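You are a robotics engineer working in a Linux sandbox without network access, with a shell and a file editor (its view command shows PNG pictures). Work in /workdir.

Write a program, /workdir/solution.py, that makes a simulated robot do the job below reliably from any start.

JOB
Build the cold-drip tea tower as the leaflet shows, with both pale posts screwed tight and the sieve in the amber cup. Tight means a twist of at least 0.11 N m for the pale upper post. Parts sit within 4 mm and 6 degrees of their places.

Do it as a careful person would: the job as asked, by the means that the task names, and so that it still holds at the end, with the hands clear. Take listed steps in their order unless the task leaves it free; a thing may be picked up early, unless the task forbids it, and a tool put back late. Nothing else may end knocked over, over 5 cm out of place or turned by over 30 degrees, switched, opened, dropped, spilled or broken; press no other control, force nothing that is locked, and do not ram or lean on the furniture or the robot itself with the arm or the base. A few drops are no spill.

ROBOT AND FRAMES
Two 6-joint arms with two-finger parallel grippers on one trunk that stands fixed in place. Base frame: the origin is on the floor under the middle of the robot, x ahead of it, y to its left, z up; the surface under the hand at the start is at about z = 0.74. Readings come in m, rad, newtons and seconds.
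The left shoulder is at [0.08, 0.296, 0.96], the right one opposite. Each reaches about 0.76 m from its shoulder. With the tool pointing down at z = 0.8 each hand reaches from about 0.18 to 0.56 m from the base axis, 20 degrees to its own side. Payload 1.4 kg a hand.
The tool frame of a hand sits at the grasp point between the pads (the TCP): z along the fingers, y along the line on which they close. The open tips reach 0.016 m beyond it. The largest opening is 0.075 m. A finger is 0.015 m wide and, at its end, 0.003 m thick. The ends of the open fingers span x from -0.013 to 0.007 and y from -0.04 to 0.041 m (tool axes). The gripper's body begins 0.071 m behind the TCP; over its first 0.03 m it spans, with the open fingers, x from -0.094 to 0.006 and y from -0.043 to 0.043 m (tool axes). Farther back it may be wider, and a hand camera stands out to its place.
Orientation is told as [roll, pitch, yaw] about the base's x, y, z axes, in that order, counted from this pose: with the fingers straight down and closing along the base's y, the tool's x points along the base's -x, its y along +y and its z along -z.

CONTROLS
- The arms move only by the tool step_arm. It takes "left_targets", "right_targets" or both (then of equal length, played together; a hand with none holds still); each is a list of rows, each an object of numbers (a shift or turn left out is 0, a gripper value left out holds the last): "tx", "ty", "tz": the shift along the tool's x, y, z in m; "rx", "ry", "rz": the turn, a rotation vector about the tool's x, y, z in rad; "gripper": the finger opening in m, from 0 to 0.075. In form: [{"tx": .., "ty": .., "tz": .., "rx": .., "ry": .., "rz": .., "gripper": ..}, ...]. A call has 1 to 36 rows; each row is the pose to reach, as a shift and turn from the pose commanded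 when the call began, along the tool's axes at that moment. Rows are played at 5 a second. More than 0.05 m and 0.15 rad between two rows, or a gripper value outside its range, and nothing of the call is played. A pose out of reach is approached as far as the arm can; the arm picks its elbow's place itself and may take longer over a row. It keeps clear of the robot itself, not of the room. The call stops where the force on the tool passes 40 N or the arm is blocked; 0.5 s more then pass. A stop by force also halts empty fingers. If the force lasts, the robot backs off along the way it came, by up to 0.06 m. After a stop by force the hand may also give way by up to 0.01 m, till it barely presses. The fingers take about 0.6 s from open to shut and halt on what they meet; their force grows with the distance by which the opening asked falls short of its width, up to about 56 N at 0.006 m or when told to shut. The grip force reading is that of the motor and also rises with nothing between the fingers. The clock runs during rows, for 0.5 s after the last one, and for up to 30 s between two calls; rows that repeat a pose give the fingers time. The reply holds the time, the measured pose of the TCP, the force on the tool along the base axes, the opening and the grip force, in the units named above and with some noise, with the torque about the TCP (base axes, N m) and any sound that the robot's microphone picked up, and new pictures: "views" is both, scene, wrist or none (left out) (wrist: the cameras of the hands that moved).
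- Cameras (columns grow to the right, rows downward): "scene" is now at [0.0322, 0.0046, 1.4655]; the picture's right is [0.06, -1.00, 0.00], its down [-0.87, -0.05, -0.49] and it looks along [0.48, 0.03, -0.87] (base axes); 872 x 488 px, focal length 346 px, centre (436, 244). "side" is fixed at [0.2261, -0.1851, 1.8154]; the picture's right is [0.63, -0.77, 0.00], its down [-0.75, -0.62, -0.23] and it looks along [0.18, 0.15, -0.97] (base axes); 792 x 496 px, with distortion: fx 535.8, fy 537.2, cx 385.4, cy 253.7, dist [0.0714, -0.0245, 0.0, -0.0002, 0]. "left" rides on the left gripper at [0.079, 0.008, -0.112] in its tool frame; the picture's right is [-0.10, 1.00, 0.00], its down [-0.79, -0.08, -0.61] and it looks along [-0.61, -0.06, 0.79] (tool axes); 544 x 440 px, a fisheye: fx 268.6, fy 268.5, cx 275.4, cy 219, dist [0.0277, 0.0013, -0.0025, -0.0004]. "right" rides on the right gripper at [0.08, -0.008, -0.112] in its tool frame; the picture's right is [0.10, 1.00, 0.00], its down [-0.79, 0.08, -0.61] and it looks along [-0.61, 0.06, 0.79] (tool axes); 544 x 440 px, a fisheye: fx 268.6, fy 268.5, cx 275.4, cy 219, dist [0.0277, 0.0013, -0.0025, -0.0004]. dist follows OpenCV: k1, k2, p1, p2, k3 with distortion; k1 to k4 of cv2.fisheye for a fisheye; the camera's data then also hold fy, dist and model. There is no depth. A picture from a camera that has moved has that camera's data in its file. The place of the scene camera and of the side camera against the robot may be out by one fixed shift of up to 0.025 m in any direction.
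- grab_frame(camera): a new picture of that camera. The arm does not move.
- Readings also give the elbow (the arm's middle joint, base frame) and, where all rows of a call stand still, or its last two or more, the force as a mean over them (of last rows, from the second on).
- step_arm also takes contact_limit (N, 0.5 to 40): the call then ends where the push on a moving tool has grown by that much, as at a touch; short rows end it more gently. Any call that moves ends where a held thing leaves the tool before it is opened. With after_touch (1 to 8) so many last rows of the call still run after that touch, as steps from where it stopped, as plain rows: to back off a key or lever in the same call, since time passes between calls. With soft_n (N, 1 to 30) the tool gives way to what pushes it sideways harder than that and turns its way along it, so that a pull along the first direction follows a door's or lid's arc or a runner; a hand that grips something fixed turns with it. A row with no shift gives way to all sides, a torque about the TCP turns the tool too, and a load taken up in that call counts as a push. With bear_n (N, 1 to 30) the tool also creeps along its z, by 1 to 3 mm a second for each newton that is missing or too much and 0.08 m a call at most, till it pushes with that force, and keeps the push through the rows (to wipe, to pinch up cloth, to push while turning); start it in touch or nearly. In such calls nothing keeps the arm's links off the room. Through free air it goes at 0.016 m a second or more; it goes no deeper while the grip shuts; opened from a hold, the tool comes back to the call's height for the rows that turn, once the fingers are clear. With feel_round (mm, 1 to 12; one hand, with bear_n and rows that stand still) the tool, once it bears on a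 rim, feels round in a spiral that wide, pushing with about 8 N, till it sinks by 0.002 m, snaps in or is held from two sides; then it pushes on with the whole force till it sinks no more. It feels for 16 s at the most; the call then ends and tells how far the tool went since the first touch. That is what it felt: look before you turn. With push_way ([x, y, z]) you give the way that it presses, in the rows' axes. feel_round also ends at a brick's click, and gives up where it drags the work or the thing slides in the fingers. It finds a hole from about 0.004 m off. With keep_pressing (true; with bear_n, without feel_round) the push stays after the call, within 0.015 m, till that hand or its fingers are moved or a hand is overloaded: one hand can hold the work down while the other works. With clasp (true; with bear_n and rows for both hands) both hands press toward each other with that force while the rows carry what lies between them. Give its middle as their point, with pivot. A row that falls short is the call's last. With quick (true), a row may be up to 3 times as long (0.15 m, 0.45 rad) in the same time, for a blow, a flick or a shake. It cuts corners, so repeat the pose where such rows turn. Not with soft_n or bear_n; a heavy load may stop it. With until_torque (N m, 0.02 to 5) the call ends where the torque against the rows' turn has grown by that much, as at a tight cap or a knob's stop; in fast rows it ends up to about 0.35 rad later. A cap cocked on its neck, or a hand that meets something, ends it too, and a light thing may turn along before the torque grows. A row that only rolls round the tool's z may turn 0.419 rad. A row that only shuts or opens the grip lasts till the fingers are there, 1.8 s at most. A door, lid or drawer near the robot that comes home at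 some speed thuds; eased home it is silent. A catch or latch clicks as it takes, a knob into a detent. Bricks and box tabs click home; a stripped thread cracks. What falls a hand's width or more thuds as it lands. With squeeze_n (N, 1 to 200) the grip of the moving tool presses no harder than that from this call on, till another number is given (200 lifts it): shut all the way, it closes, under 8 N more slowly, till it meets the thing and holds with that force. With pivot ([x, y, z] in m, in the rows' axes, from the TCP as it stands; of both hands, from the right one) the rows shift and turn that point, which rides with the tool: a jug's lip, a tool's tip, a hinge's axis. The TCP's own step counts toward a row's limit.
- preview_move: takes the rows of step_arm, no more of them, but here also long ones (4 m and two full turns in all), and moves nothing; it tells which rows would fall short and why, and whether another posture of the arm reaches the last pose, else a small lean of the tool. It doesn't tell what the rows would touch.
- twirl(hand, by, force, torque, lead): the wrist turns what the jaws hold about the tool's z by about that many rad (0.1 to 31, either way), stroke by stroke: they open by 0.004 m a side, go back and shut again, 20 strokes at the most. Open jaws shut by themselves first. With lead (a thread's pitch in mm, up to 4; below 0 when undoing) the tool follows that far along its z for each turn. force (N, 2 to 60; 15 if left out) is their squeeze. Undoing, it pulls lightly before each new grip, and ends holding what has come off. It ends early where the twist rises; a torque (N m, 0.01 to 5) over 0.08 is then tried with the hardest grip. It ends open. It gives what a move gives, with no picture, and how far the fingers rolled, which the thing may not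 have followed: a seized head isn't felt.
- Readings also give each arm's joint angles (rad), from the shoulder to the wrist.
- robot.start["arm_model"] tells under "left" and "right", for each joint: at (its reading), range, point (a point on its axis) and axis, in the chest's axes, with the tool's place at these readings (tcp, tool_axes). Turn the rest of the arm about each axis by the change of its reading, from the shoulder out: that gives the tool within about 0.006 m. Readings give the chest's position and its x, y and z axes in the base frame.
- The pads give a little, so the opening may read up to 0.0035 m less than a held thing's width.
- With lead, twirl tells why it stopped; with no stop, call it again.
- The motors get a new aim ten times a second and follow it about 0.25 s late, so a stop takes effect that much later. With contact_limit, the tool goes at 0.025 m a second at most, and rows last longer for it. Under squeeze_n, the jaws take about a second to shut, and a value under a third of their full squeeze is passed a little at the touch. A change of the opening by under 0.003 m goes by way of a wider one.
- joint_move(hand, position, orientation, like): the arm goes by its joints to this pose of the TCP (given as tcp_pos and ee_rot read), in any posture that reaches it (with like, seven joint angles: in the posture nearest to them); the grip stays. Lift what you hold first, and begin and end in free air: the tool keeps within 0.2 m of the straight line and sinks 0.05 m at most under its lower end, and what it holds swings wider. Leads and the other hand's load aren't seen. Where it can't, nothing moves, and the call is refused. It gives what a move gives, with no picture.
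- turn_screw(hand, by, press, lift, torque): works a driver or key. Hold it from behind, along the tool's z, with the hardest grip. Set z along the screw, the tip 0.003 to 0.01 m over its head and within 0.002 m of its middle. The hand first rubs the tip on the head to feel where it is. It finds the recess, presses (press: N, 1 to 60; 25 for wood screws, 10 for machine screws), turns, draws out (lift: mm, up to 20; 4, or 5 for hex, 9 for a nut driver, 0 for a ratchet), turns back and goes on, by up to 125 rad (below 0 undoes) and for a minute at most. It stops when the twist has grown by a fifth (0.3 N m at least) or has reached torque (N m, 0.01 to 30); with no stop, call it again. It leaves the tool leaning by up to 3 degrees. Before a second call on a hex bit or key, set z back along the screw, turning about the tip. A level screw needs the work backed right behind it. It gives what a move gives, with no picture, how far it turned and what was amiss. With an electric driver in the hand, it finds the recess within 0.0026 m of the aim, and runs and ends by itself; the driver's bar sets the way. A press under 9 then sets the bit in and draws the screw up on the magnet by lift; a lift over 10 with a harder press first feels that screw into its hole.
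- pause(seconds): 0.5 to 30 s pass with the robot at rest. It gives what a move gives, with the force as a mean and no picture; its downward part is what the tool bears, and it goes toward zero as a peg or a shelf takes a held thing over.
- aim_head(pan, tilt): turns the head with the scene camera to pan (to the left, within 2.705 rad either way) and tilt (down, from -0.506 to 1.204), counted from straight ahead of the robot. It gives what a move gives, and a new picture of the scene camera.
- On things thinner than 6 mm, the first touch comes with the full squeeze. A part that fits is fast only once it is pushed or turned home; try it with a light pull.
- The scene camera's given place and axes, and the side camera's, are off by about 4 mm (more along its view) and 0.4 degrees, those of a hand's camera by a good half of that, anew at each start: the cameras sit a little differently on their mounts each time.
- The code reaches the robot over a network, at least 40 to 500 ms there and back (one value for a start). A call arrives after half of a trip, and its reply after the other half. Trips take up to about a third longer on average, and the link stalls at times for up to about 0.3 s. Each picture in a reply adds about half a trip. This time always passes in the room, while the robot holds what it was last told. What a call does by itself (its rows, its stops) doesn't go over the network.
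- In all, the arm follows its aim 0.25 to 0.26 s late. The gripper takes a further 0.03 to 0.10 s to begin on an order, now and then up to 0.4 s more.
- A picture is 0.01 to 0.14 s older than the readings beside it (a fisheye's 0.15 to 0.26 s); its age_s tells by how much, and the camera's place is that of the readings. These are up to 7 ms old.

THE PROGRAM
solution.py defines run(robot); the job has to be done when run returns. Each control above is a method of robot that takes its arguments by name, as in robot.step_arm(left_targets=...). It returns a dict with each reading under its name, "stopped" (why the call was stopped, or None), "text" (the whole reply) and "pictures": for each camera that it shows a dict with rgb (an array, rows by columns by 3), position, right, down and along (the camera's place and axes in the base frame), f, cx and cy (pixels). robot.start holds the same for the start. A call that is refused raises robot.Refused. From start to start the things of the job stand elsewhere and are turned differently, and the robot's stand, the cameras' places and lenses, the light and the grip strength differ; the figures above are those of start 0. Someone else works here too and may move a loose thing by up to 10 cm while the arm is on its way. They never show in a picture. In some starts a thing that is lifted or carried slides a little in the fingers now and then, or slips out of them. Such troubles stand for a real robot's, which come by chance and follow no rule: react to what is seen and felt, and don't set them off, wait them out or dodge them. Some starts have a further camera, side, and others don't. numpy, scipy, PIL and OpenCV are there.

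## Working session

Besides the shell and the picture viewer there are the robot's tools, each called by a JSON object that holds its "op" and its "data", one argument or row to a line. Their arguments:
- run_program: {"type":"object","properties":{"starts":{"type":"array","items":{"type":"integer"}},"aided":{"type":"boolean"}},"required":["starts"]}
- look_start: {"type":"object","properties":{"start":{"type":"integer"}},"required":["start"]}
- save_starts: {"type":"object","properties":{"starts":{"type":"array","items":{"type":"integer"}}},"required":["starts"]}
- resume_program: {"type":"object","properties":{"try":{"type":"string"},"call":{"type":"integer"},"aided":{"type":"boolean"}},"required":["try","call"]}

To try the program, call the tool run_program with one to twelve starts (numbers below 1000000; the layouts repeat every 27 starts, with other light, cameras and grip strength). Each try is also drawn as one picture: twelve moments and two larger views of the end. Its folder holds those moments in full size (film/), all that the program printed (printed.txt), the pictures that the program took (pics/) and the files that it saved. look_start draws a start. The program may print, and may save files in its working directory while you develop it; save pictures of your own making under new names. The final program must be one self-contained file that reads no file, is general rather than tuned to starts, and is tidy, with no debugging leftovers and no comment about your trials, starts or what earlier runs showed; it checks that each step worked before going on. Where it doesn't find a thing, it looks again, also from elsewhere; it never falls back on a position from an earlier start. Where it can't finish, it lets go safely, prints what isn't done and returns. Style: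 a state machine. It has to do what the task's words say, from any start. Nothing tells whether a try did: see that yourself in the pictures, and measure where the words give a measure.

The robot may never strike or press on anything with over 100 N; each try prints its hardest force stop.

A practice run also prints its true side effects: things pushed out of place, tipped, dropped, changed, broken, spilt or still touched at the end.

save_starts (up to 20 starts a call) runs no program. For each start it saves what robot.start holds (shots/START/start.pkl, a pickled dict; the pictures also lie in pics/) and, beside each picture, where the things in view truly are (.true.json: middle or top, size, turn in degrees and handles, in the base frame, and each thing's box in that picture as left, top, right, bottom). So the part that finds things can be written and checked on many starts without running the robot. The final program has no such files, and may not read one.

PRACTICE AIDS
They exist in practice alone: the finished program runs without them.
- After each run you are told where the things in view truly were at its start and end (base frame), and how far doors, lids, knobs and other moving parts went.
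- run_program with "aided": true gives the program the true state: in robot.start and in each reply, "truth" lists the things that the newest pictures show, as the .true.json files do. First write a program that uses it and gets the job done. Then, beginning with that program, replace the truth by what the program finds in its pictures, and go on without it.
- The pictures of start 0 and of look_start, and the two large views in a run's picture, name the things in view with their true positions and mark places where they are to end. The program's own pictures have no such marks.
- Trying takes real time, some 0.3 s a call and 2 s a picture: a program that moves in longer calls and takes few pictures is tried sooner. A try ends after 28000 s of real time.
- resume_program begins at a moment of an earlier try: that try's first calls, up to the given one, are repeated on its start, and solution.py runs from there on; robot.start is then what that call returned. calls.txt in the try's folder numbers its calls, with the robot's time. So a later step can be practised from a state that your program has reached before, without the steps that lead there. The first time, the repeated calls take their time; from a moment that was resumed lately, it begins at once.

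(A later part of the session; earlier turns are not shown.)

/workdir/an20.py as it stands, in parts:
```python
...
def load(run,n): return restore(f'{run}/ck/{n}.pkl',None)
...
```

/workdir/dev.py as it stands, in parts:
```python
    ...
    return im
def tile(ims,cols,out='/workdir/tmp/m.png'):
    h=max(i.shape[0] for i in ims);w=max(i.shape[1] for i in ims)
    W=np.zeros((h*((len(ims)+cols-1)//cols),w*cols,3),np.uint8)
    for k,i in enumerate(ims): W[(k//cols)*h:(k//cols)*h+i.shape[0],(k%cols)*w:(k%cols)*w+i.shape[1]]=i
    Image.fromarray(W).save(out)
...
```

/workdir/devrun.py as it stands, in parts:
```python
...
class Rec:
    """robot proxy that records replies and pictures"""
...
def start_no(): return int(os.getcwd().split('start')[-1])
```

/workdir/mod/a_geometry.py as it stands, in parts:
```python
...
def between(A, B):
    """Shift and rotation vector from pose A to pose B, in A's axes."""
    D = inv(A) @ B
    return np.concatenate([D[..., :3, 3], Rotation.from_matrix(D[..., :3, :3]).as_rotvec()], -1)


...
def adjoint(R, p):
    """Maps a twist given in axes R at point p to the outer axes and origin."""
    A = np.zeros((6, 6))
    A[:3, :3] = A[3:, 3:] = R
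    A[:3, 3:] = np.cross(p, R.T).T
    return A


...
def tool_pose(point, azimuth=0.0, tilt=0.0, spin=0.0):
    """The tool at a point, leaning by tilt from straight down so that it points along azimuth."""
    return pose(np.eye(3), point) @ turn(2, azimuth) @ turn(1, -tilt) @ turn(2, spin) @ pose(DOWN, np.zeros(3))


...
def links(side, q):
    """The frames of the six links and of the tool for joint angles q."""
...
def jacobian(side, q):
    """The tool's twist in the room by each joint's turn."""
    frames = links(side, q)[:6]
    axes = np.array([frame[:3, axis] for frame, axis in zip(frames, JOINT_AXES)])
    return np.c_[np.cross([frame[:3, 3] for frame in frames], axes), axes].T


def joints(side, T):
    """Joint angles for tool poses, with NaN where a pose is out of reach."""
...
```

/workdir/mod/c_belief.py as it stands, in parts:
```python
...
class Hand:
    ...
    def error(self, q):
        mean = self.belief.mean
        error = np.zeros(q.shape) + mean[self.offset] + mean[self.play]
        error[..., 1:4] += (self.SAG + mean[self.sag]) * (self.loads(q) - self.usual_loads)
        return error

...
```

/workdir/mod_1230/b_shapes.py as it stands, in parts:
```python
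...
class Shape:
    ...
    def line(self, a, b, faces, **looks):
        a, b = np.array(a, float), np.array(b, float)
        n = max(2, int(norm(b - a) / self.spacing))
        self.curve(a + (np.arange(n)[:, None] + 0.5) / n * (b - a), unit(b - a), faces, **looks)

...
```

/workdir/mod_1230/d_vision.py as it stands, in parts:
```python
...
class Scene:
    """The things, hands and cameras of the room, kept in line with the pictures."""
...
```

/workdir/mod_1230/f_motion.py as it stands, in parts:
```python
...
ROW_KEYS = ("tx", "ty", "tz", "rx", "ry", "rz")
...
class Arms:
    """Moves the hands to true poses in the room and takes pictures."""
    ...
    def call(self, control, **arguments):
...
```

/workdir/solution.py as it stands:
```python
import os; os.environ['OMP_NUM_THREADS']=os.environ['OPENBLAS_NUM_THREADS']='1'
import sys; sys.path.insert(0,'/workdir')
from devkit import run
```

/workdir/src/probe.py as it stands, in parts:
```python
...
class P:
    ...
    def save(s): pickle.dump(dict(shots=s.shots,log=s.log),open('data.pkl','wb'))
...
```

```bash
cd /workdir; sed -n 226,234p runs/021_start35/calls.txt | cut -c1-330; head -c 1500 exp5.py; echo ....; python3 - <<'E'
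import pickle,glob
for f in sorted(glob.glob('runs/0[01]*/data.pkl')):
    D=pickle.load(open(f,'rb')); print(f,len(D.get('log',[])),[ (n,list(k)) for n,k,_ in D.get('log',[])[10:12]] if D.get('log') and len(D['log'][0])==3 else list(D))
E
```

```text
226 384.1 s step_arm
227 385.4 s pause
228 385.7 s grab_frame
229 386.1 s grab_frame
230 388.3 s step_arm
231 389.5 s step_arm
232 390.7 s step_arm
233 391.9 s step_arm
234 393.1 s step_arm
from devkit import *
def run(robot):
    rec=instrument(robot)
    sk=restore('012_start3/ck_pale.pkl',rec); sc,arms,plan=sk.scene,sk.arms,sk.plan; hand,post=plan.hand,plan.part
    dark,plinth=sk.built['first dark post'],sk.built['plinth']
    sk.park(sc.other(hand)); PITCH=1.25*MM
    def axis(): return pose(np.eye(3),(plinth.world()@shift(62*MM))[:3,3])
    def turned(T,a): return axis()@turn(2,a)@shift(z=min(a,0)*PITCH/2/np.pi)@inv(axis())@T
    def ideal():
        P=post.world(); return pose(turn(2,heading(P))[:3,:3],[*axis()[:2,3],P[2,3]])@plan.grasp
    def room(T,sign):
        r=Space(sc,hand,.036,[post],alone=True).rate(np.array([[turned(T,sign*a*15*DEG)] for a in range(1,16)])); ok=np.r_[r>-1.5,False]; return int(ok.argmin())//3*45*DEG
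    def report(tag):
        plinth.loosen(spread(1,0,0,1.5)); dark.loosen(spread(.2,.2,.5,.5)); q=sk.look([hand],[plinth,dark,post])
        log(tag,q,'post',between(dark.world()@shift(z=.1083),post.world())[:3]/MM,heading(post.world())/DEG,'plinth',plinth.world()[:2,3]/MM,heading(plinth.world())/DEG,'lean',lean(dark.world())/DEG,'gap',hand.gap*1e3,'F',hand.force,'T',np.array(arms.reply[hand.side+'_ft_torque']),arms.reply.get('sound'))
        return (inv(dark.world())@post.world())[2,3]-.1083
    arms.line(hand,ideal()); report('start'); total=0
    for k in range(14):
        T=ideal(); a=room(T,-1); h=(inv(dark.world())@post.world())[2,3]-.1083
        steps=[a] if h>1.2*MM else [22.5*DEG]*int(round(a/22.5/DEG)); done=0
        ....
runs/006_start12/data.pkl 92 [('left', [array([-0.55082946, -0.69465228,  0.4626501 ,  0.38518016]), array([-0.63516592,  0.70849929,  0.30755976,  0.04853699]), array([-0.54143436, -0.1244466 , -0.83148174,  0.9087515 ]), array([0., 0., 0., 1.])]), ('left', [array([-0.55082946, -0.69465228,  0.4626501 ,  0.38518016]), array([-0.63516592,  0.70849929,  0.30755976,  0.04853699]), array([-0.54143436, -0.1244466 , -0.83148174,  0.9087515 ]), array([0., 0., 0., 1.])])]
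runs/006_start17/data.pkl 92 [('left', [array([ 0.03125032,  0.99570506, -0.08714844,  0.46833478]), array([ 0.85092766, -0.07224461, -0.5202911 ,  0.07825755]), array([-0.52435249, -0.05789776, -0.84953065,  0.93140805]), array([0., 0., 0., 1.])]), ('left', [array([ 0.03125032,  0.99570506, -0.08714844,  0.46833478]), array([ 0.85092766, -0.07224461, -0.5202911 ,  0.07825755]), array([-0.52435249, -0.05789776, -0.84953065,  0.93140805]), array([0., 0., 0., 1.])])]
runs/006_start3/data.pkl 92 [('left', [array([-0.88595642, -0.40821034,  0.2201035 ,  0.30187108]), array([-0.39947406,  0.91280006,  0.08495011,  0.02993706]), array([-0.235588  , -0.01266354, -0.97177051,  0.85923614]), array([0., 0., 0., 1.])]), ('left', [array([-0.88595642, -0.40821034,  0.2201035 ,  0.30187108]), array([-0.39947406,  0.91280006,  0.08495011,  0.02993706]), array([-0.235588  , -0.01266354, -0.97177051,  0.85923614]), array([0., 0., 0., 1.])])]
runs/006_start5/data.pkl 92 [('left', [array([-0.03350812,  0.9983159 , -0.04735578,  0.41594036]), array([ 0.85084175,  0.00363505, -0.52540947,  0.15536437]), array([-0.52435249, -0.05789776, -0.84953065,  0.93140805]), array([0., 0., 0., 1.])]), ('left', [array([-0.03350812,  0.9983159 , -0.04735578,  0.41594036]), array([ 0.85084175,  0.00363505, -0.52540947,  0.15536437]), array([-0.52435249, -0.05789776, -0.84953065,  0.93140805]), array([0., 0., 0., 1.])])]
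runs/007_start3/data.pkl 123 [('right', [array([-0.97554182, -0.21981393,  0.        ,  0.265     ]), array([-0.21981393,  0.97554182,  0.        , -0.236     ]), array([ 0.   ,  0.   , -1.   ,  0.821]), array([0., 0., 0., 1.])]), ('right', [array([-0.97554182, -0.21981393,  0.        ,  0.265     ]), array([-0.21981393,  0.97554182,  0.        , -0.236     ]), array([ 0.   ,  0.   , -1.   ,  0.771]), array([0., 0., 0., 1.])])]
runs/008_start8/data.pkl 13 [('left', [array([-0.40247156,  0.89949756,  0.17006109,  0.4561    ]), array([ 0.81685756,  0.43673975, -0.37683168,  0.0163    ]), array([-0.41323161, -0.01274835, -0.91053672,  0.9124    ]), array([0., 0., 0., 1.])]), ('left', [array([-0.40247156,  0.89949756,  0.17006109,  0.4561    ]), array([ 0.81685756,  0.43673975, -0.37683168,  0.0163    ]), array([-0.41323161, -0.01274835, -0.91053672,  0.9324    ]), array([0., 0., 0., 1.])])]
runs/009_start3/data.pkl 51 [('left', [array([-0.74524131, -0.0471672 ,  0.66512453,  0.42103454]), array([-0.66679486,  0.05271629, -0.74337447, -0.02102505]), array([-6.10789521e-17, -9.97494987e-01, -7.07372017e-02,  9.07122116e-01]), array([0., 0., 0., 1.])]), ('left', [array([-0.74524131, -0.0471672 ,  0.66512453,  0.38112706]), array([-0.66679486,  0.05271629, -0.74337447,  0.02357742]), array([-6.10789521e-17, -9.97494987e-01, -7.07372017e-02,  9.11366348e-01]), array([0., 0., 0., 1.])])]
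runs/009_start8/data.pkl 13 [('left', [array([-0.37074669,  0.914051  ,  0.16449212,  0.4649    ]), array([ 0.81962353,  0.40531089, -0.40489547,  0.0048    ]), array([-0.43676556, -0.01529204, -0.89944539,  0.7862    ]), array([0., 0., 0., 1.])]), ('left', [array([-0.37074669,  0.914051  ,  0.16449212,  0.4649    ]), array([ 0.81962353,  0.40531089, -0.40489547,  0.0048    ]), array([-0.43676556, -0.01529204, -0.89944539,  0.8062    ]), array([0., 0., 0., 1.])])]
runs/010_start17/data.pkl 134 [('step_arm', ['right_targets']), ('pause', ['seconds'])]
runs/010_start3/data.pkl 123 [('step_arm', ['right_targets']), ('pause', ['seconds'])]
runs/010_start9/data.pkl 131 [('step_arm', ['right_targets']), ('pause', ['seconds'])]
runs/019_start9/data.pkl 118 [('step_arm', ['right_targets']), ('step_arm', ['right_targets', 'squeeze_n'])]
```

```bash
cd /workdir; cp solution.py stub.py; cat > exp8.py <<'E'
# small-move behaviour of the joints
from devrun import *
def run(robot):
    rec=Rec(robot); sc=Scene(robot.start); arms=Arms(rec,sc); H=list(sc.hands.values()); out=[]; rng=np.random.default_rng(start_no())
    def both(qs,tag):
        kw={}
        for h,q in zip(H,qs):
            C=links(h.side,np.array(q))[-1]; kw[h.side+'_targets']=[dict(zip(ROW_KEYS,map(float,r))) for r in between(h.command,C)]; h.command=C[-1]
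        r=arms.call('step_arm',**kw); out.append((tag,[np.array(q) for q in qs],[h.q for h in H],[r[h.side+'_joint angles'] for h in H],r['time_s'],r['stopped']))
    for name,(p,tilt) in dict(A=((.58,.17,.95),55),B=((.32,.17,.95),10),C=((.46,.2,.95),35)).items():
        Q=[joints(h.side,tool_pose(np.array(p)*[1,SIDE[h.side],1],-.1*SIDE[h.side],tilt*DEG)) for h in H]
        both([np.linspace(joints(h.side,h.command),q,30)[1:] for h,q in zip(H,Q)],name+'go')
        step=np.array([.06,.06,.06,.15,.15,.15])*DEG
        for k in list(range(9))+list(range(7,-9,-1))+list(range(-7,1)): both([[q+k*step]*2 for q in Q],name+'stair')
        for k in range(24):
            d=rng.normal(size=(2,6))*[.2,.25,.2,.6,.5,.5]*DEG; both([[q+e]*2 for q,e in zip(Q,d)],name+'rand')
            if k%6==5: both([[q+e]*5 for q,e in zip(Q,d)],name+'wait')
        for k in range(6):
            d=rng.normal(size=(2,6))*[.2,.25,.2,.6,.5,.5]*DEG; amp=np.array([.25,.35,.25,1,.9,.9])*DEG
            both([[q+e+amp*a*(-1)**i for i,a in enumerate(np.linspace(1,.3,8)) for _ in range(1+k%2)]+[q+e]*2 for q,e in zip(Q,d)],name+'dith')
    pickle.dump(out,open('joints.pkl','wb'))
E
sed 's/from devkit/from exp8/' stub.py > solution.py
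```

```text
(no output)
```

{"op": "run_program", "data": {
  "starts": [3,8],
  "aided": true
}}

```text
start 3: the program ran to its end; ended at 291 s after 204 calls; force stops 0; side effects: none; picture: runs/023_start3/film.png
truly, at the start (base frame, m): tower plinth middle [0.315, 0.029, 0.755], turned 3.0 degrees; dark lower post middle [0.479, 0.369, 0.811], turned -95.0 degrees; dark lower post middle [0.474, 0.31, 0.811], turned -95.0 degrees; wooden yoke middle [0.379, 0.28, 0.754], turned 67.0 degrees; wooden yoke middle [0.513, 0.049, 0.746], turned -21.0 degrees; glass beaker middle [0.277, -0.353, 0.769], turned -7.0 degrees; amber brewing cup middle [0.518, -0.415, 0.77], turned -105.0 degrees; steel sieve middle [0.558, -0.134, 0.765], turned -15.0 degrees; blue water flask middle [0.537, -0.329, 0.776], turned -80.0 degrees; wooden flask lid middle [0.268, -0.238, 0.754], turned -1.0 degrees; pale upper post middle [0.467, 0.24, 0.795], turned 85.0 degrees; pale upper post middle [0.461, 0.18, 0.795], turned 85.0 degrees; post board middle [0.406, 0.281, 0.753], turned -95.0 degrees; glassware board middle [0.416, -0.258, 0.75], turned -90.0 degrees
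truly, at the end (base frame, m): tower plinth middle [0.315, 0.029, 0.755], turned 3.0 degrees; dark lower post middle [0.479, 0.369, 0.811], turned -95.0 degrees; dark lower post middle [0.474, 0.31, 0.811], turned -95.0 degrees; wooden yoke middle [0.379, 0.28, 0.754], turned 67.0 degrees; wooden yoke middle [0.513, 0.049, 0.746], turned -21.0 degrees; glass beaker middle [0.277, -0.353, 0.769], turned -7.0 degrees; amber brewing cup middle [0.518, -0.415, 0.77], turned -105.0 degrees; steel sieve middle [0.558, -0.134, 0.765], turned -15.0 degrees; blue water flask middle [0.537, -0.329, 0.776], turned -80.0 degrees; wooden flask lid middle [0.268, -0.238, 0.754], turned -1.0 degrees; pale upper post middle [0.467, 0.24, 0.795], turned 85.0 degrees; pale upper post middle [0.461, 0.18, 0.795], turned 85.0 degrees; glassware board middle [0.416, -0.258, 0.75], turned -90.0 degrees; post board middle [0.406, 0.281, 0.753], turned -95.0 degrees; tower leaflet middle [0.758, -0.143, 0.873], turned -80.0 degrees

start 8: the program ran to its end; ended at 298 s after 204 calls; force stops 0; side effects: none; picture: runs/023_start8/film.png
truly, at the start (base frame, m): tower plinth middle [0.549, 0.006, 0.755], turned 98.0 degrees; dark lower post middle [0.511, 0.362, 0.811], turned -89.0 degrees; dark lower post middle [0.513, 0.302, 0.811], turned -89.0 degrees; wooden yoke middle [0.387, 0.229, 0.754], turned -89.0 degrees; wooden yoke middle [0.448, 0.301, 0.754], turned -89.0 degrees; glass beaker middle [0.329, -0.134, 0.769], turned -13.0 degrees; amber brewing cup middle [0.44, -0.303, 0.778], turned -82.0 degrees; steel sieve middle [0.589, -0.326, 0.765], turned -82.0 degrees; blue water flask middle [0.44, -0.389, 0.787], turned -26.0 degrees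; wooden flask lid middle [0.356, 0.027, 0.754], turned 8.0 degrees; pale upper post middle [0.514, 0.232, 0.795], turned 91.0 degrees; pale upper post middle [0.515, 0.172, 0.795], turned 91.0 degrees; glassware board middle [0.466, -0.258, 0.75], turned -90.0 degrees; post board middle [0.448, 0.266, 0.753], turned -89.0 degrees
truly, at the end (base frame, m): tower plinth middle [0.549, 0.006, 0.755], turned 98.0 degrees; dark lower post middle [0.511, 0.362, 0.811], turned -89.0 degrees; dark lower post middle [0.513, 0.302, 0.811], turned -89.0 degrees; wooden yoke middle [0.387, 0.229, 0.754], turned -89.0 degrees; wooden yoke middle [0.448, 0.301, 0.754], turned -89.0 degrees; glass beaker middle [0.329, -0.134, 0.769], turned -13.0 degrees; amber brewing cup middle [0.44, -0.303, 0.778], turned -82.0 degrees; steel sieve middle [0.589, -0.326, 0.765], turned -82.0 degrees; blue water flask middle [0.44, -0.389, 0.787], turned -26.0 degrees; wooden flask lid middle [0.356, 0.027, 0.754], turned 8.0 degrees; pale upper post middle [0.514, 0.232, 0.795], turned 91.0 degrees; pale upper post middle [0.515, 0.172, 0.795], turned 91.0 degrees; glassware board middle [0.466, -0.258, 0.75], turned -90.0 degrees; post board middle [0.448, 0.266, 0.753], turned -89.0 degrees; tower leaflet middle [0.779, -0.221, 0.873], turned -104.0 degrees
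```

```bash
cd /workdir; cp stub.py solution.py; cat > an26.py <<'E'
from dev import *
W=np.full((6*200,6*300,3),255,np.uint8)
for si,s in enumerate((3,8)):
    D=pickle.load(open(f'runs/023_start{s}/joints.pkl','rb'))
    for pi,name in enumerate('ABC'):
        R=[d for d in D if d[0]==name+'stair']
        for j in range(6):
            x0,y0=(si*3+pi)*300,j*200; sc=(170 if j<3 else 70)/DEG
            for h,col in enumerate(((200,0,0),(0,0,220))):
                c=np.array([d[1][h][-1][j] for d in R]); q=np.array([d[2][h][j] for d in R]); c0=c[0]
                if h==0: cv2.polylines(W,[np.c_[x0+10+8*np.arange(len(c)),y0+100-(c-c0)*sc].astype(np.int32)],False,(150,150,150),1)
                cv2.polylines(W,[np.c_[x0+10+8*np.arange(len(c)),y0+100-(q-c0)*sc].astype(np.int32)],False,col,1)
            cv2.putText(W,f's{s} {name} J{j+1}',(x0+150,y0+15),0,.5,(0,0,0),1)
Image.fromarray(W).save('tmp/m.png')
E
python3 an26.py
```

```text
(no output)
```

View /workdir/tmp/m.png

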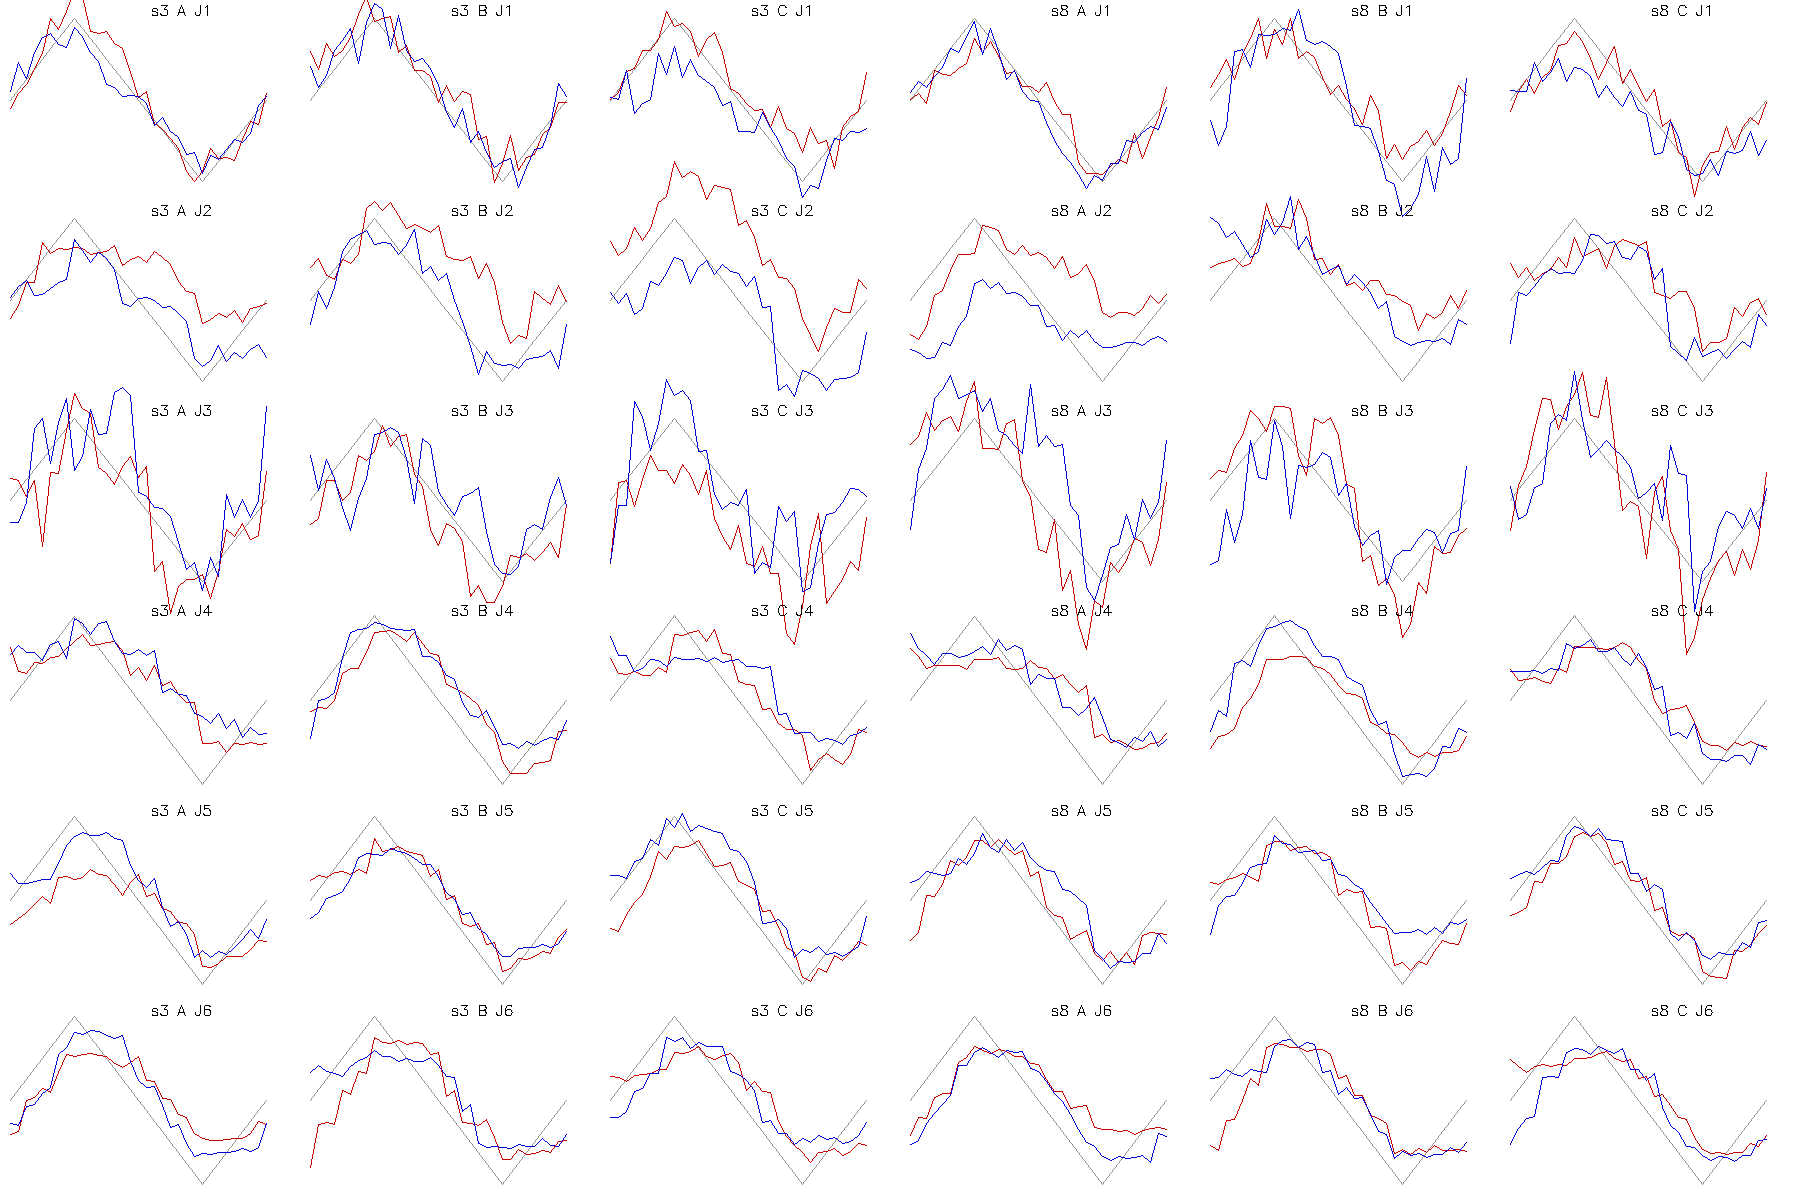

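```bash
cd /workdir; cat > an27.py <<'E'
from dev import *
D=pickle.load(open(f'runs/023_start3/joints.pkl','rb'))
R=[d for d in D if d[0]=='Astair']
for d in R[:14]:
    c=d[1][0][-1]; q=d[2][0]; print((c-R[0][1][0][-1])[[0,3]]/DEG,'ik',(q-R[0][1][0][-1])/DEG,'raw',(np.array(d[3][0])-R[0][3][0])[[0,1,3,4,5,6]]/DEG,'pos',(links('left',q)[-1][:3,3]-links('left',c)[-1][:3,3])/MM)
print(R[0][3][0],R[0][2][0])
for s in (3,8):
  D=pickle.load(open(f'runs/023_start{s}/joints.pkl','rb'))
  for name in 'ABC':
    for h,side in enumerate(SIDE):
        out=''
        for kind in ('stair','rand','wait','dith'):
            R=[d for d in D if d[0]==name+kind]
            E=np.array([links(side,d[2][h])[-1][:3,3]-links(side,d[1][h][-1])[-1][:3,3] for d in R])/MM
            out+=' %s m%s s%s'%(kind,E.mean(0).round(1),E.std(0).round(1))
        print(s,name,side[0],out)
E
python3 an27.py
```

```text
[0. 0.] ik [-0.05 -0.11  0.12  0.76 -0.35 -0.49] raw [0. 0. 0. 0. 0. 0.] pos [-3.  -0.3 -2.2]
[0.06 0.15] ik [ 0.04 -0.03  0.12  0.4  -0.27 -0.45] raw [-0.06  0.    0.11 -0.4   0.    0.  ] pos [-1.2  -0.66 -0.42]
[0.12 0.3 ] ik [ 0.09  0.1   0.02  0.38 -0.18 -0.01] raw [-0.17  0.17 -0.06 -0.4   0.    0.4 ] pos [-0.09 -1.42  0.55]
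[0.18 0.45] ik [ 0.18  0.1   0.11  0.53 -0.06  0.04] raw [-0.29  0.17  0.11 -0.4   0.29  0.46] pos [-0.18 -1.18  0.82]
[0.24 0.6 ] ik [ 0.27  0.34 -0.28  0.52  0.04  0.16] raw [-0.34  0.4  -0.29 -0.29  0.29  0.57] pos [ 2.24 -1.64  2.89]
[0.3  0.75] ik [ 0.48  0.28  0.16  0.6  -0.06  0.11] raw [-0.57  0.4   0.11 -0.29  0.29  0.57] pos [ 1.07 -0.51  1.45]
[0.36 0.9 ] ik [0.42 0.31 0.16 0.62 0.32 0.39] raw [-0.46  0.4   0.11 -0.29  0.46  0.8 ] pos [ 1.6  -1.27  2.6 ]
[0.42 1.05] ik [0.52 0.29 0.41 0.73 0.33 0.65] raw [-0.57  0.4   0.34  0.    0.46  1.09] pos [ 0.94 -1.13  1.96]
[0.48 1.2 ] ik [0.67 0.31 0.63 0.84 0.29 0.62] raw [-0.74  0.4   0.63  0.    0.46  0.97] pos [ 0.48 -0.59  1.3 ]
[0.42 1.05] ik [0.62 0.3  0.54 0.94 0.33 0.65] raw [-0.69  0.4   0.63  0.    0.46  1.09] pos [-0.06  0.07  0.36]
[0.36 0.9 ] ik [0.41 0.27 0.51 0.79 0.43 0.67] raw [-0.57  0.4   0.4   0.    0.57  1.09] pos [-0.4  -0.67  0.  ]
[0.3  0.75] ik [0.39 0.28 0.19 0.79 0.36 0.63] raw [-0.46  0.4   0.11  0.    0.57  1.09] pos [ 0.37 -0.31  0.75]
[0.24 0.6 ] ik [0.41 0.29 0.16 0.82 0.35 0.62] raw [-0.46  0.4   0.11  0.    0.46  0.97] pos [-0.06  0.86 -0.51]
[0.18 0.45] ik [0.33 0.32 0.09 0.84 0.23 0.53] raw [-0.34  0.4   0.11  0.    0.57  0.97] pos [-0.58  0.92 -1.78]
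[0.284, 0.412, 0.0, 1.71, 0.08, 1.716, 0.098] [-0.28  0.41  1.71  0.08  0.14  0.1 ]
3 A l  stair m[-0.4 -0.  -1.5] s[1.2 1.2 2.7] rand m[-0.4  0.1 -0.8] s[1.6 1.3 2.5] wait m[0.3 0.9 0.4] s[1.1 0.3 1.9] dith m[ 0.  -0.1 -1.7] s[1.3 0.3 1.8]
3 A r  stair m[-1.5 -0.1 -1.5] s[1.5 0.8 2.6] rand m[-0.3 -0.3 -0.2] s[1.5 1.1 2.6] wait m[-0.6 -1.  -1.3] s[1.2 0.6 3.2] dith m[-0.7 -0.2 -0.4] s[0.8 0.4 1.1]
3 B l  stair m[ 0.4  0.2 -0.5] s[1.4 1.4 0.9] rand m[ 0.4 -0.1 -0.1] s[1.4 1.2 0.8] wait m[ 0.7 -0.2  0.5] s[2.2 1.1 0.5] dith m[ 0.3  0.3 -0.6] s[0.6 0.3 0.8]
3 B r  stair m[-0.8 -0.3 -0.1] s[2.  0.4 0.8] rand m[-0.8 -0.6 -0.4] s[1.2 1.3 0.5] wait m[-0.3 -0.4 -0.4] s[1.3 1.  0.3] dith m[-0.7 -0.5 -0.2] s[0.9 0.2 0.5]
3 C l  stair m[ 0.6  0.  -1.1] s[1.3 1.4 1.6] rand m[ 1.  -0.3 -0.8] s[1.6 1.2 1. ] wait m[ 1.1  0.1 -1. ] s[1.9 1.2 0.5] dith m[ 1.3 -0.3 -0.3] s[0.9 0.6 0.6]
3 C r  stair m[-0.9 -0.4 -0. ] s[1.7 0.8 1.4] rand m[-0.2 -0.2 -0.7] s[1.3 1.3 1.2] wait m[ 0.  -0.3 -1.2] s[0.8 0.2 1. ] dith m[-1.3  0.  -0.4] s[1.1 0.9 1.5]
8 A l  stair m[-0.5 -0.4 -1.5] s[1.2 1.3 2.3] rand m[ 0.5 -0.3  0.2] s[1.4 1.4 2.1] wait m[ 0.5 -0.6 -0.5] s[1.1 1.7 2.3] dith m[ 0.6 -0.1 -0.5] s[0.8 0.8 1.7]
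8 A r  stair m[-1.3 -0.4 -0.5] s[1.4 0.6 2.8] rand m[-0.6 -0.9 -0.1] s[1.3 1.2 2.1] wait m[-0.  -0.7  0.7] s[1.1 0.8 1.4] dith m[-0.5 -0.3  0.8] s[0.6 0.5 1.1]
8 B l  stair m[ 0.6  0.1 -0.9] s[1.5 1.4 0.8] rand m[-0.4  0.4 -0.3] s[1.5 1.2 0.9] wait m[-1.7  1.3 -0.5] s[0.6 0.7 0.8] dith m[ 0.7  0.8 -0.2] s[0.6 0.5 0.5]
8 B r  stair m[-0.1  0.1 -0.3] s[2.3 0.5 0.9] rand m[ 0.2 -0.5  0.1] s[1.3 1.1 1.1] wait m[-0.2 -1.3 -0.1] s[1.1 1.3 0.2] dith m[-0.3 -0.4  0.2] s[0.8 0.6 0.8]
8 C l  stair m[-0.5 -0.1 -1. ] s[1.3 1.2 1.4] rand m[ 0.3 -0.1 -0.4] s[1.7 1.3 1.3] wait m[-0.4 -0.3 -0.7] s[1.5 1.4 1.3] dith m[-0.2 -0.1 -1.2] s[1.3 0.3 0.5]
8 C r  stair m[-0.5 -0.5 -0.7] s[1.9 0.8 2.1] rand m[ 0.4 -0.3  0.2] s[1.8 1.2 1.2] wait m[ 0.7 -0.7  0.1] s[0.7 0.6 0.4] dith m[-0.2 -0.7 -0.2] s[1.1 0.4 1.2]
```

```bash
cd /workdir; cat > an28.py <<'E'
from dev import *
X=[];Y=[]
for s in (3,8):
  D=pickle.load(open(f'runs/023_start{s}/joints.pkl','rb'))
  for a,b in zip(D,D[1:]):
    for h,side in enumerate(SIDE):
        if b[0][1:]=='wait':
            X.append(np.r_[(links(side,b[2][h])[-1][:3,3]-links(side,a[2][h])[-1][:3,3])/MM,(b[2][h]-a[2][h])/DEG,(a[1][h][-1]-a[2][h])/DEG])
        if b[0][1:]=='rand' and a[0][1:] in('rand','wait'): Y.append(np.r_[b[1][h][-1]-a[2][h],b[2][h]-a[2][h]]/DEG)
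X=np.array(X);Y=np.array(Y); print(X[:12]); print('rms',np.sqrt((X**2).mean(0)))
W=np.full((600,1800,3),255,np.uint8)
for j in range(6):
    sc=180 if j<3 else 65; x0=150+300*j
    cv2.line(W,(x0-140,290),(x0+140,10),(180,180,180)); cv2.line(W,(x0-140,150),(x0+140,150),(180,180,180)); cv2.line(W,(x0-140,450),(x0+140,450),(180,180,180))
    for y in Y: cv2.circle(W,(int(x0+y[j]*sc),int(150-y[6+j]*sc)),1,(200,0,0),-1)
    for x in X: cv2.circle(W,(int(x0+x[9+j]*sc*2),int(450-x[3+j]*sc*2)),2,(0,0,200),-1)
Image.fromarray(W).save('tmp/m.png')
print([ (d[0],round(d[4]-c[4],2)) for c,d in zip(D[35:42],D[36:43])])
E
python3 an28.py
```

```text
[[-0.5   0.1  -0.5  -0.04  0.04 -0.11  0.31  0.12  0.06  0.02 -0.01  0.4   0.17 -0.59 -0.58]
 [ 0.1   0.    0.1  -0.    0.01 -0.04  0.03  0.    0.    0.05  0.23 -0.3   0.36 -0.09 -0.17]
 [-0.1   0.    0.   -0.   -0.02  0.03 -0.01  0.    0.   -0.14 -0.33  0.2  -0.29 -0.06 -0.04]
 [ 0.1   0.1   0.1   0.01  0.02 -0.05  0.03 -0.01 -0.01 -0.01  0.11  0.09  0.06  0.36  0.12]
 [-0.   -0.1   0.   -0.01  0.01 -0.01  0.    0.01  0.01 -0.07  0.04 -0.12  0.2  -0.04  0.43]
 [ 0.2   0.1   0.4   0.01  0.02 -0.12  0.1  -0.   -0.    0.06 -0.32 -0.29 -0.52  0.13 -0.12]
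 [ 0.1  -0.1   0.2  -0.01  0.01 -0.07  0.05  0.01  0.01 -0.04  0.24 -0.04 -0.39  0.05  0.37]
 [-0.1   0.   -0.1   0.   -0.01  0.04 -0.03 -0.   -0.    0.01 -0.17  0.07 -0.44  0.43  0.17]
 [ 0.1  -0.1  -0.1  -0.01  0.03 -0.01 -0.02  0.    0.01 -0.06 -0.09  0.11 -0.38  0.42  0.19]
 [ 0.1   0.    0.1   0.   -0.03  0.01 -0.03 -0.02  0.    0.15 -0.15 -0.02 -0.23  0.12 -0.28]
 [-0.2   0.1  -0.2   0.01  0.01  0.04  0.01 -0.02 -0.01 -0.14 -0.27  0.67  0.18  0.41  0.19]
 [ 0.    0.    0.1   0.   -0.   -0.02  0.02  0.    0.    0.09  0.06 -0.08  0.41 -0.14  0.21]]
rms [0.14 0.08 0.18 0.02 0.03 0.05 0.07 0.08 0.06 0.14 0.23 0.25 0.35 0.29 0.45]
[('Arand', 1.2), ('Arand', 1.2), ('Arand', 1.1), ('Arand', 1.1), ('Await', 1.7), ('Arand', 1.2), ('Arand', 1.2)]
```

View /workdir/tmp/m.png

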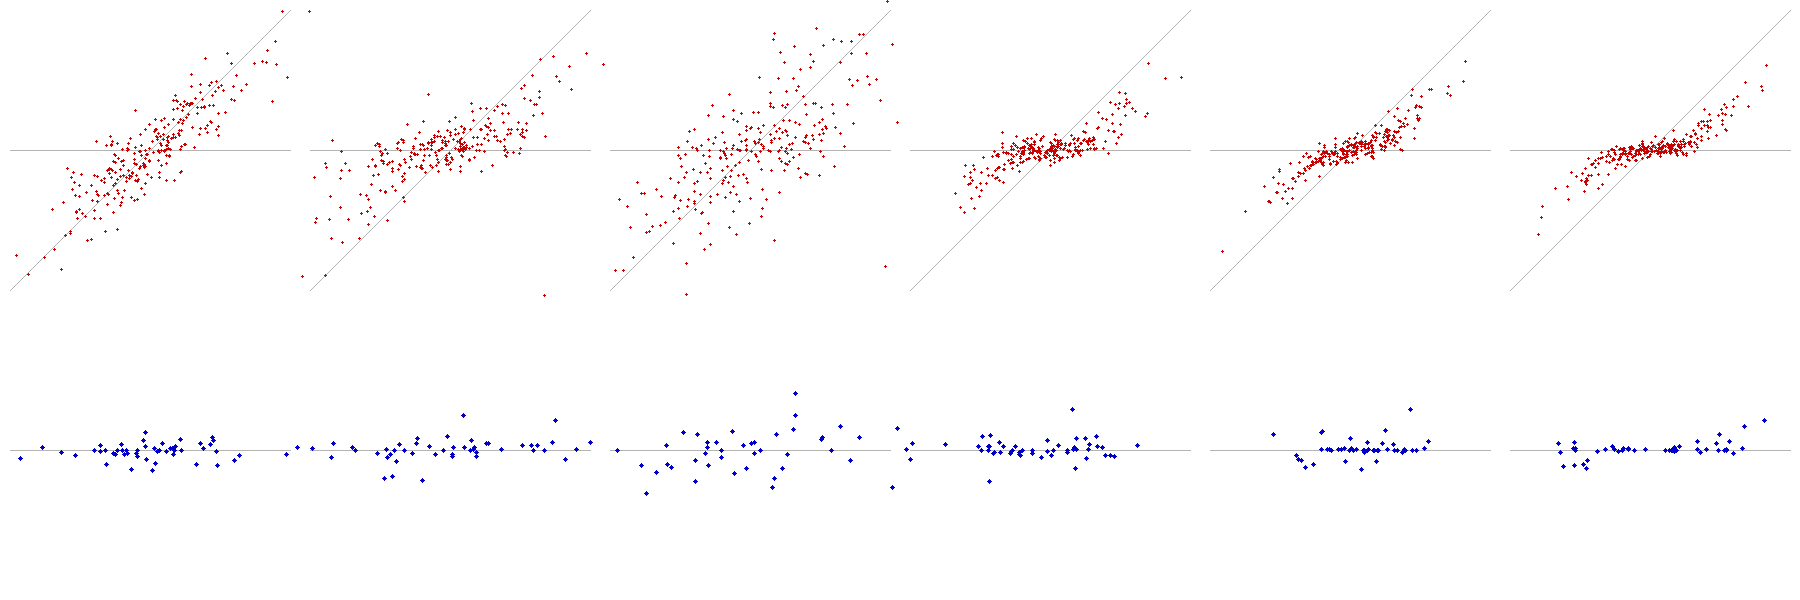

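```bash
cd /workdir; cat > an29.py <<'E'
from dev import *
for name in 'ABC':
  X=[];Y=[];Z=[];P=[]
  for s in (3,8):
    D=pickle.load(open(f'runs/023_start{s}/joints.pkl','rb'))
    for a,b in zip(D,D[1:]):
      for h,side in enumerate(SIDE):
        if b[0]==name+'rand' and a[0][1:] in('rand','wait'):
            dc=(b[1][h][-1]-a[1][h][-1])/DEG; e=(a[1][h][-1]-a[2][h])/DEG
            X.append(np.r_[dc,e]); Y.append((b[2][h]-a[2][h])/DEG)
            J=(adjoint(np.eye(3),-links(side,a[2][h])[-1][:3,3])@jacobian(side,a[2][h]))
            P.append(J[:3]*DEG/MM)
  X,Y,P=map(np.array,(X,Y,P)); C=np.linalg.lstsq(X,Y,rcond=None)[0]; R=Y-X@C
  print(name,'coef: rows = joint response; cols = dcommand(6), old error(6)'); print(C.T); print('resid',R.std(0),'pos resid',(P@R[...,None])[...,0].std(0)); print(np.corrcoef(R.T)[1:4,1:4])
E
python3 an29.py
```

```text
A coef: rows = joint response; cols = dcommand(6), old error(6)
[[ 0.84  0.03 -0.02  0.01  0.01 -0.01  0.45 -0.05  0.05 -0.01 -0.02 -0.01]
 [ 0.    0.45  0.02 -0.01 -0.02 -0.04 -0.21  0.3   0.06  0.   -0.07 -0.01]
 [-0.05  0.02  0.72  0.02  0.02  0.02  0.31 -0.16  0.46 -0.05  0.03 -0.  ]
 [-0.01  0.04 -0.03  0.34 -0.01  0.01  0.01  0.06 -0.03  0.4  -0.03  0.07]
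 [ 0.02 -0.02  0.04  0.    0.54 -0.03  0.1   0.12  0.02  0.04  0.48 -0.04]
 [-0.01 -0.   -0.01  0.02  0.04  0.34  0.12  0.08  0.05  0.01  0.05  0.29]]
resid [0.08 0.07 0.19 0.18 0.15 0.11] pos resid [0.74 0.68 1.07]
[[ 1.   -0.5   0.22]
 [-0.5   1.   -0.46]
 [ 0.22 -0.46  1.  ]]
B coef: rows = joint response; cols = dcommand(6), old error(6)
[[ 0.83 -0.06 -0.06  0.01  0.02  0.02  0.4  -0.22 -0.02  0.   -0.03 -0.01]
 [ 0.03  0.58 -0.06 -0.01  0.01  0.   -0.16  0.51  0.04  0.01  0.12 -0.02]
 [-0.05  0.02  0.67  0.01 -0.   -0.    0.07 -0.02  0.35 -0.07 -0.09  0.02]
 [-0.01 -0.06  0.06  0.5  -0.03  0.01 -0.04 -0.09  0.09  0.56  0.01  0.04]
 [-0.01  0.    0.05 -0.    0.4  -0.01  0.12  0.14  0.06  0.03  0.36  0.03]
 [ 0.01  0.08 -0.01 -0.03  0.01  0.42  0.09  0.14  0.07 -0.04  0.08  0.36]]
resid [0.1  0.11 0.16 0.16 0.11 0.13] pos resid [0.65 0.59 0.48]
[[ 1.   -0.72  0.23]
 [-0.72  1.   -0.48]
 [ 0.23 -0.48  1.  ]]
C coef: rows = joint response; cols = dcommand(6), old error(6)
[[ 0.86 -0.02 -0.02 -0.    0.01 -0.03  0.38  0.06  0.09 -0.02 -0.02  0.01]
 [-0.02  0.36  0.1  -0.03  0.02 -0.02  0.05  0.14 -0.02  0.01 -0.01  0.01]
 [ 0.08  0.22  0.65  0.09 -0.03  0.06  0.    0.15  0.52  0.01 -0.12  0.08]
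 [-0.03 -0.06  0.01  0.32 -0.    0.    0.15  0.06  0.04  0.39  0.01  0.01]
 [ 0.05  0.08  0.04  0.02  0.52 -0.02  0.27 -0.   -0.08  0.05  0.56 -0.12]
 [-0.02  0.   -0.03 -0.02  0.01  0.42 -0.08 -0.02  0.03 -0.02 -0.02  0.42]]
resid [0.1  0.09 0.17 0.15 0.14 0.15] pos resid [0.73 0.65 0.65]
[[ 1.   -0.67  0.08]
 [-0.67  1.   -0.44]
 [ 0.08 -0.44  1.  ]]
```

```bash
cd /workdir
L(){ grep -v "TRUTH dark\|TRUTH pale\|TRUTH wooden yoke" runs/$1/log.txt | cut -c1-190; }; L 021_start42 | grep "pale post\b.*\(True\|False\)\|doubted" | head -12; L 021_start42 | sed -n '/^c52[0-9] /,/^c560 /p' | head -30; echo; L 021_start53 | sed -n '/^c41[0-9] /,/^c445 /p' | head -16;  L 021_start53 | sed -n '/^c51[0-9] /,/^c548 /p' | head -24
```

```text
c7 p0 t8 find pale post 0.675 True ([0.428 0.139 0.795] 0.045)
c7 p0 t8 find pale post 0.668 True ([0.427 0.199 0.794] 0.0856)
c7 p3 t8 doubted (blue flask beaker) cpu 40.3
c12 p6 t43 doubted (beaker) cpu 54.4
c17 p9 t63 doubted () cpu 60.5
c88 p32 t174 find pale post 0.45 False False
c88 p35 t174 doubted (pale post) cpu 79.2
c93 p35 t190 find pale post 0.478 False ([0.434 0.145 0.794] 0.438)
c93 p38 t190 doubted (pale post) cpu 87.5
c97 p38 t200 find pale post 0.511 False ([0.434 0.145 0.794] 0.288)
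c97 p41 t200 doubted (pale post) cpu 95.9
c102 p41 t214 find pale post 0.45 False False
c520 p160 t1046 down 22.1 [0.8 0.8 21.5 mm 0.0 -0.1 -0.1 deg] 0.3
c521 p160 t1048 down 14.9 [0.9 0.3 15.4 mm -0.0 0.1 -0.0 deg] 1
c522 p160 t1049 down 7.7 [0.6 0.2 8.6 mm 0.0 0.0 -0.0 deg] 1.9
c523 p160 t1051 down 0.5 [0.6 0.5 0.8 mm 0.0 0.0 -0.0 deg] 1.4
c526 p162 t1052 low (amber cup l 0.203 0.555)
c526 p162 t1052 seated (0.452 0.478) [1.3 -0.8 1.8 mm -0.2 0.1 -0.0 deg]
c528 p162 t1057 STATE INSPECT sieve
c531 p164 t1058 low (amber cup l 0.229 0.58)
c531 p164 t1058 inspect 0.632 [-2.0 0.5 1.5 mm -0.8 0.3 180.0 deg]
c531 p164 t1058 STATE CHOOSE upper yoke
c533 p165 t1060 plan left -2.57 15 0.0287 True
c533 p165 t1060 STATE TAKE upper yoke
c535 p165 t1073 KEY left hand out of reach, approached as far as the arm can row 27 (row 27: the arm would meet the robot's body; short by 0.004 m and 0.017 rad)
c535 p165 t1073 TROUBLE Trouble('a move was cut short (left hand out of reach, approached as far as the arm can)')
c535 p165 t1073 STATE RECOVER upper yoke
c540 p165 t1081 STATE SURVEY upper yoke
c540 p165 t1081 STATE CHOOSE upper yoke
c542 p166 t1082 plan left -2.61 15 0.0287 True
c542 p166 t1082 STATE TAKE upper yoke
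c547 p168 t1089 approach 0.06 0.704 [1.0 4.7 -59.8 mm -0.6 0.6 -0.8 deg]
c550 p169 t1092 approach 0.03 0.692 [0.3 0.5 -58.0 mm -0.3 0.3 0.0 deg]
c553 p170 t1096 approach 0.008 0.682 [-1.3 -0.9 -30.6 mm -0.1 0.0 0.2 deg]
c554 p170 t1097 TROUBLE Trouble('the hand met something on its way to the yoke')
c554 p170 t1097 STATE RECOVER upper yoke
c559 p170 t1105 STATE SURVEY upper yoke
c563 p170 t1106 find yoke 0.553 True ([0.188 0.179 0.746] 0.17)
c563 p173 t1106 doubted () cpu 179
c563 p173 t1106 STATE CHOOSE upper yoke
c565 p174 t1114 plan left -2.16 30 0.0287 True
c565 p174 t1114 STATE TAKE upper yoke

c410 p119 t831 down 29.3 [-0.3 0.4 28.9 mm 0.0 -0.1 -0.0 deg] -0.1
c411 p119 t833 down 22.1 [-0.2 -0.0 22.1 mm 0.0 -0.2 -0.1 deg] -0.1
c412 p119 t834 down 14.9 [-0.1 -0.2 16.1 mm 0.1 -0.0 -0.1 deg] 1.8
c413 p119 t836 down 7.7 [-0.2 -0.2 8.2 mm -0.0 0.0 -0.1 deg] 0.6
c414 p119 t837 down 0.5 [-0.4 0.4 0.7 mm 0.0 -0.2 -0.0 deg] 1.3
c417 p121 t838 low (yoke r 0.401 0.58) (sieve r 0.379 0.93)
c417 p121 t838 seated (0.622 0.65) [0.0 -0.2 1.1 mm -0.5 0.6 -0.8 deg]
c419 p121 t843 STATE INSPECT sieve
c422 p123 t844 inspect 0.7 [0.0 -0.4 0.6 mm -0.0 0.5 -105.8 deg]
c422 p123 t844 STATE CHOOSE upper yoke
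c424 p124 t847 plan left -0.881 30 0.0595 False
c424 p124 t847 STATE TAKE upper yoke
c429 p126 t855 approach 0.06 0.862 [-43.3 1.7 -133.8 mm -0.3 -0.6 -0.2 deg]
c432 p127 t859 approach 0.03 0.807 [0.2 0.4 -59.2 mm -0.2 -0.4 -0.0 deg]
c435 p128 t862 approach 0.008 0.821 [0.9 1.0 -29.8 mm -0.2 0.0 0.3 deg]
c438 p128 t871 TRUTH post board [0.345 0.306 0.753] -> [0.348 0.306 0.753] tilt 0 yaw -90
c511 p151 t975 inspect 0.69 [0.1 1.1 0.5 mm 0.3 0.1 -45.8 deg]
c511 p151 t975 STATE CHOOSE lid
c513 p152 t978 plan right -0.466 30 0.0185 False
c513 p152 t978 STATE TAKE lid
c518 p154 t985 approach 0.06 0.471 [-42.3 -0.8 -134.1 mm 0.3 -0.4 -0.1 deg]
c521 p155 t989 low (amber cup r 0.244 0.632) (sieve r 0.246 0.711)
c521 p155 t989 approach 0.03 0.428 [1.2 1.0 -60.0 mm 0.0 0.1 0.1 deg]
c521 p155 t989 TROUBLE Trouble('the lid does not show')
c521 p155 t989 STATE RECOVER lid
c523 p155 t994 STATE SURVEY lid
c527 p155 t995 find lid 0.45 False False
c527 p158 t995 doubted (lid) cpu 136
c533 p158 t1015 find lid 0.526 False ([0.293 -0.083 0.754] 0.115)
c533 p161 t1015 doubted (lid) cpu 145
c538 p161 t1030 find lid 0.593 True ([0.295 -0.081 0.754] 0.254)
c538 p164 t1030 doubted () cpu 154
c538 p164 t1030 STATE CHOOSE lid
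c540 p165 t1040 plan right -0.457 30 0.0185 False
c540 p165 t1040 STATE TAKE lid
c545 p167 t1047 approach 0.06 0.594 [-41.9 0.8 -133.1 mm 0.1 0.3 -0.1 deg]
c548 p168 t1051 approach 0.03 0.494 [2.4 0.7 -60.1 mm 0.0 0.4 0.1 deg]
```

```bash
cd /workdir; python3 - <<'E'
from dev import *
ims=[]
for run,n in (('53',128),('53',155),('53',168),('42',170),('42',31),('42',38)):
    im=cv2.imread(f'runs/021_start{run}/ov/{n}.jpg')[...,::-1]; ims.append(cv2.resize(im,None,fx=.58,fy=.58,interpolation=cv2.INTER_AREA))
tile(ims,3)
E
grep -v "TRUTH dark\|TRUTH pale" runs/021_start53/log.txt | sed -n '/^c43[5-9] /,/^c465 /p' | cut -c1-160 | head -14
```

```text
c435 p128 t862 approach 0.008 0.821 [0.9 1.0 -29.8 mm -0.2 0.0 0.3 deg]
c438 p128 t871 TRUTH post board [0.345 0.306 0.753] -> [0.348 0.306 0.753] tilt 0 yaw -90
c439 p128 t872 stop step_arm stopped in row 2 (left hand): the force on the tool passed its limit at 40 N (the readings are from after the stop); the commanded
c439 p128 t872 KEY stops so far 1, the hardest at 40 N
c439 p128 t872 KEY stopped in row 2 (left hand) the force on the tool passed its limit at 40 N (the readings are from after the stop); the commanded pose is now
c439 p128 t872 TROUBLE Trouble('the yoke does not come up')
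c439 p128 t872 STATE RECOVER upper yoke
c445 p129 t881 low (amber cup l 0.286 0.827) (pale post l 0.17 0.589) (sieve l 0.0943 0.746)
c445 p129 t881 in hand (0.699 0.658)
c445 p129 t881 STATE SURVEY upper yoke
c445 p129 t881 STATE DELIVER upper yoke
c452 p131 t898 low (sieve r 0.334 0.975)
c452 p131 t898 in hand (0.74 0.699)
c456 p133 t902 low (sieve r 0.355 0.975)
```

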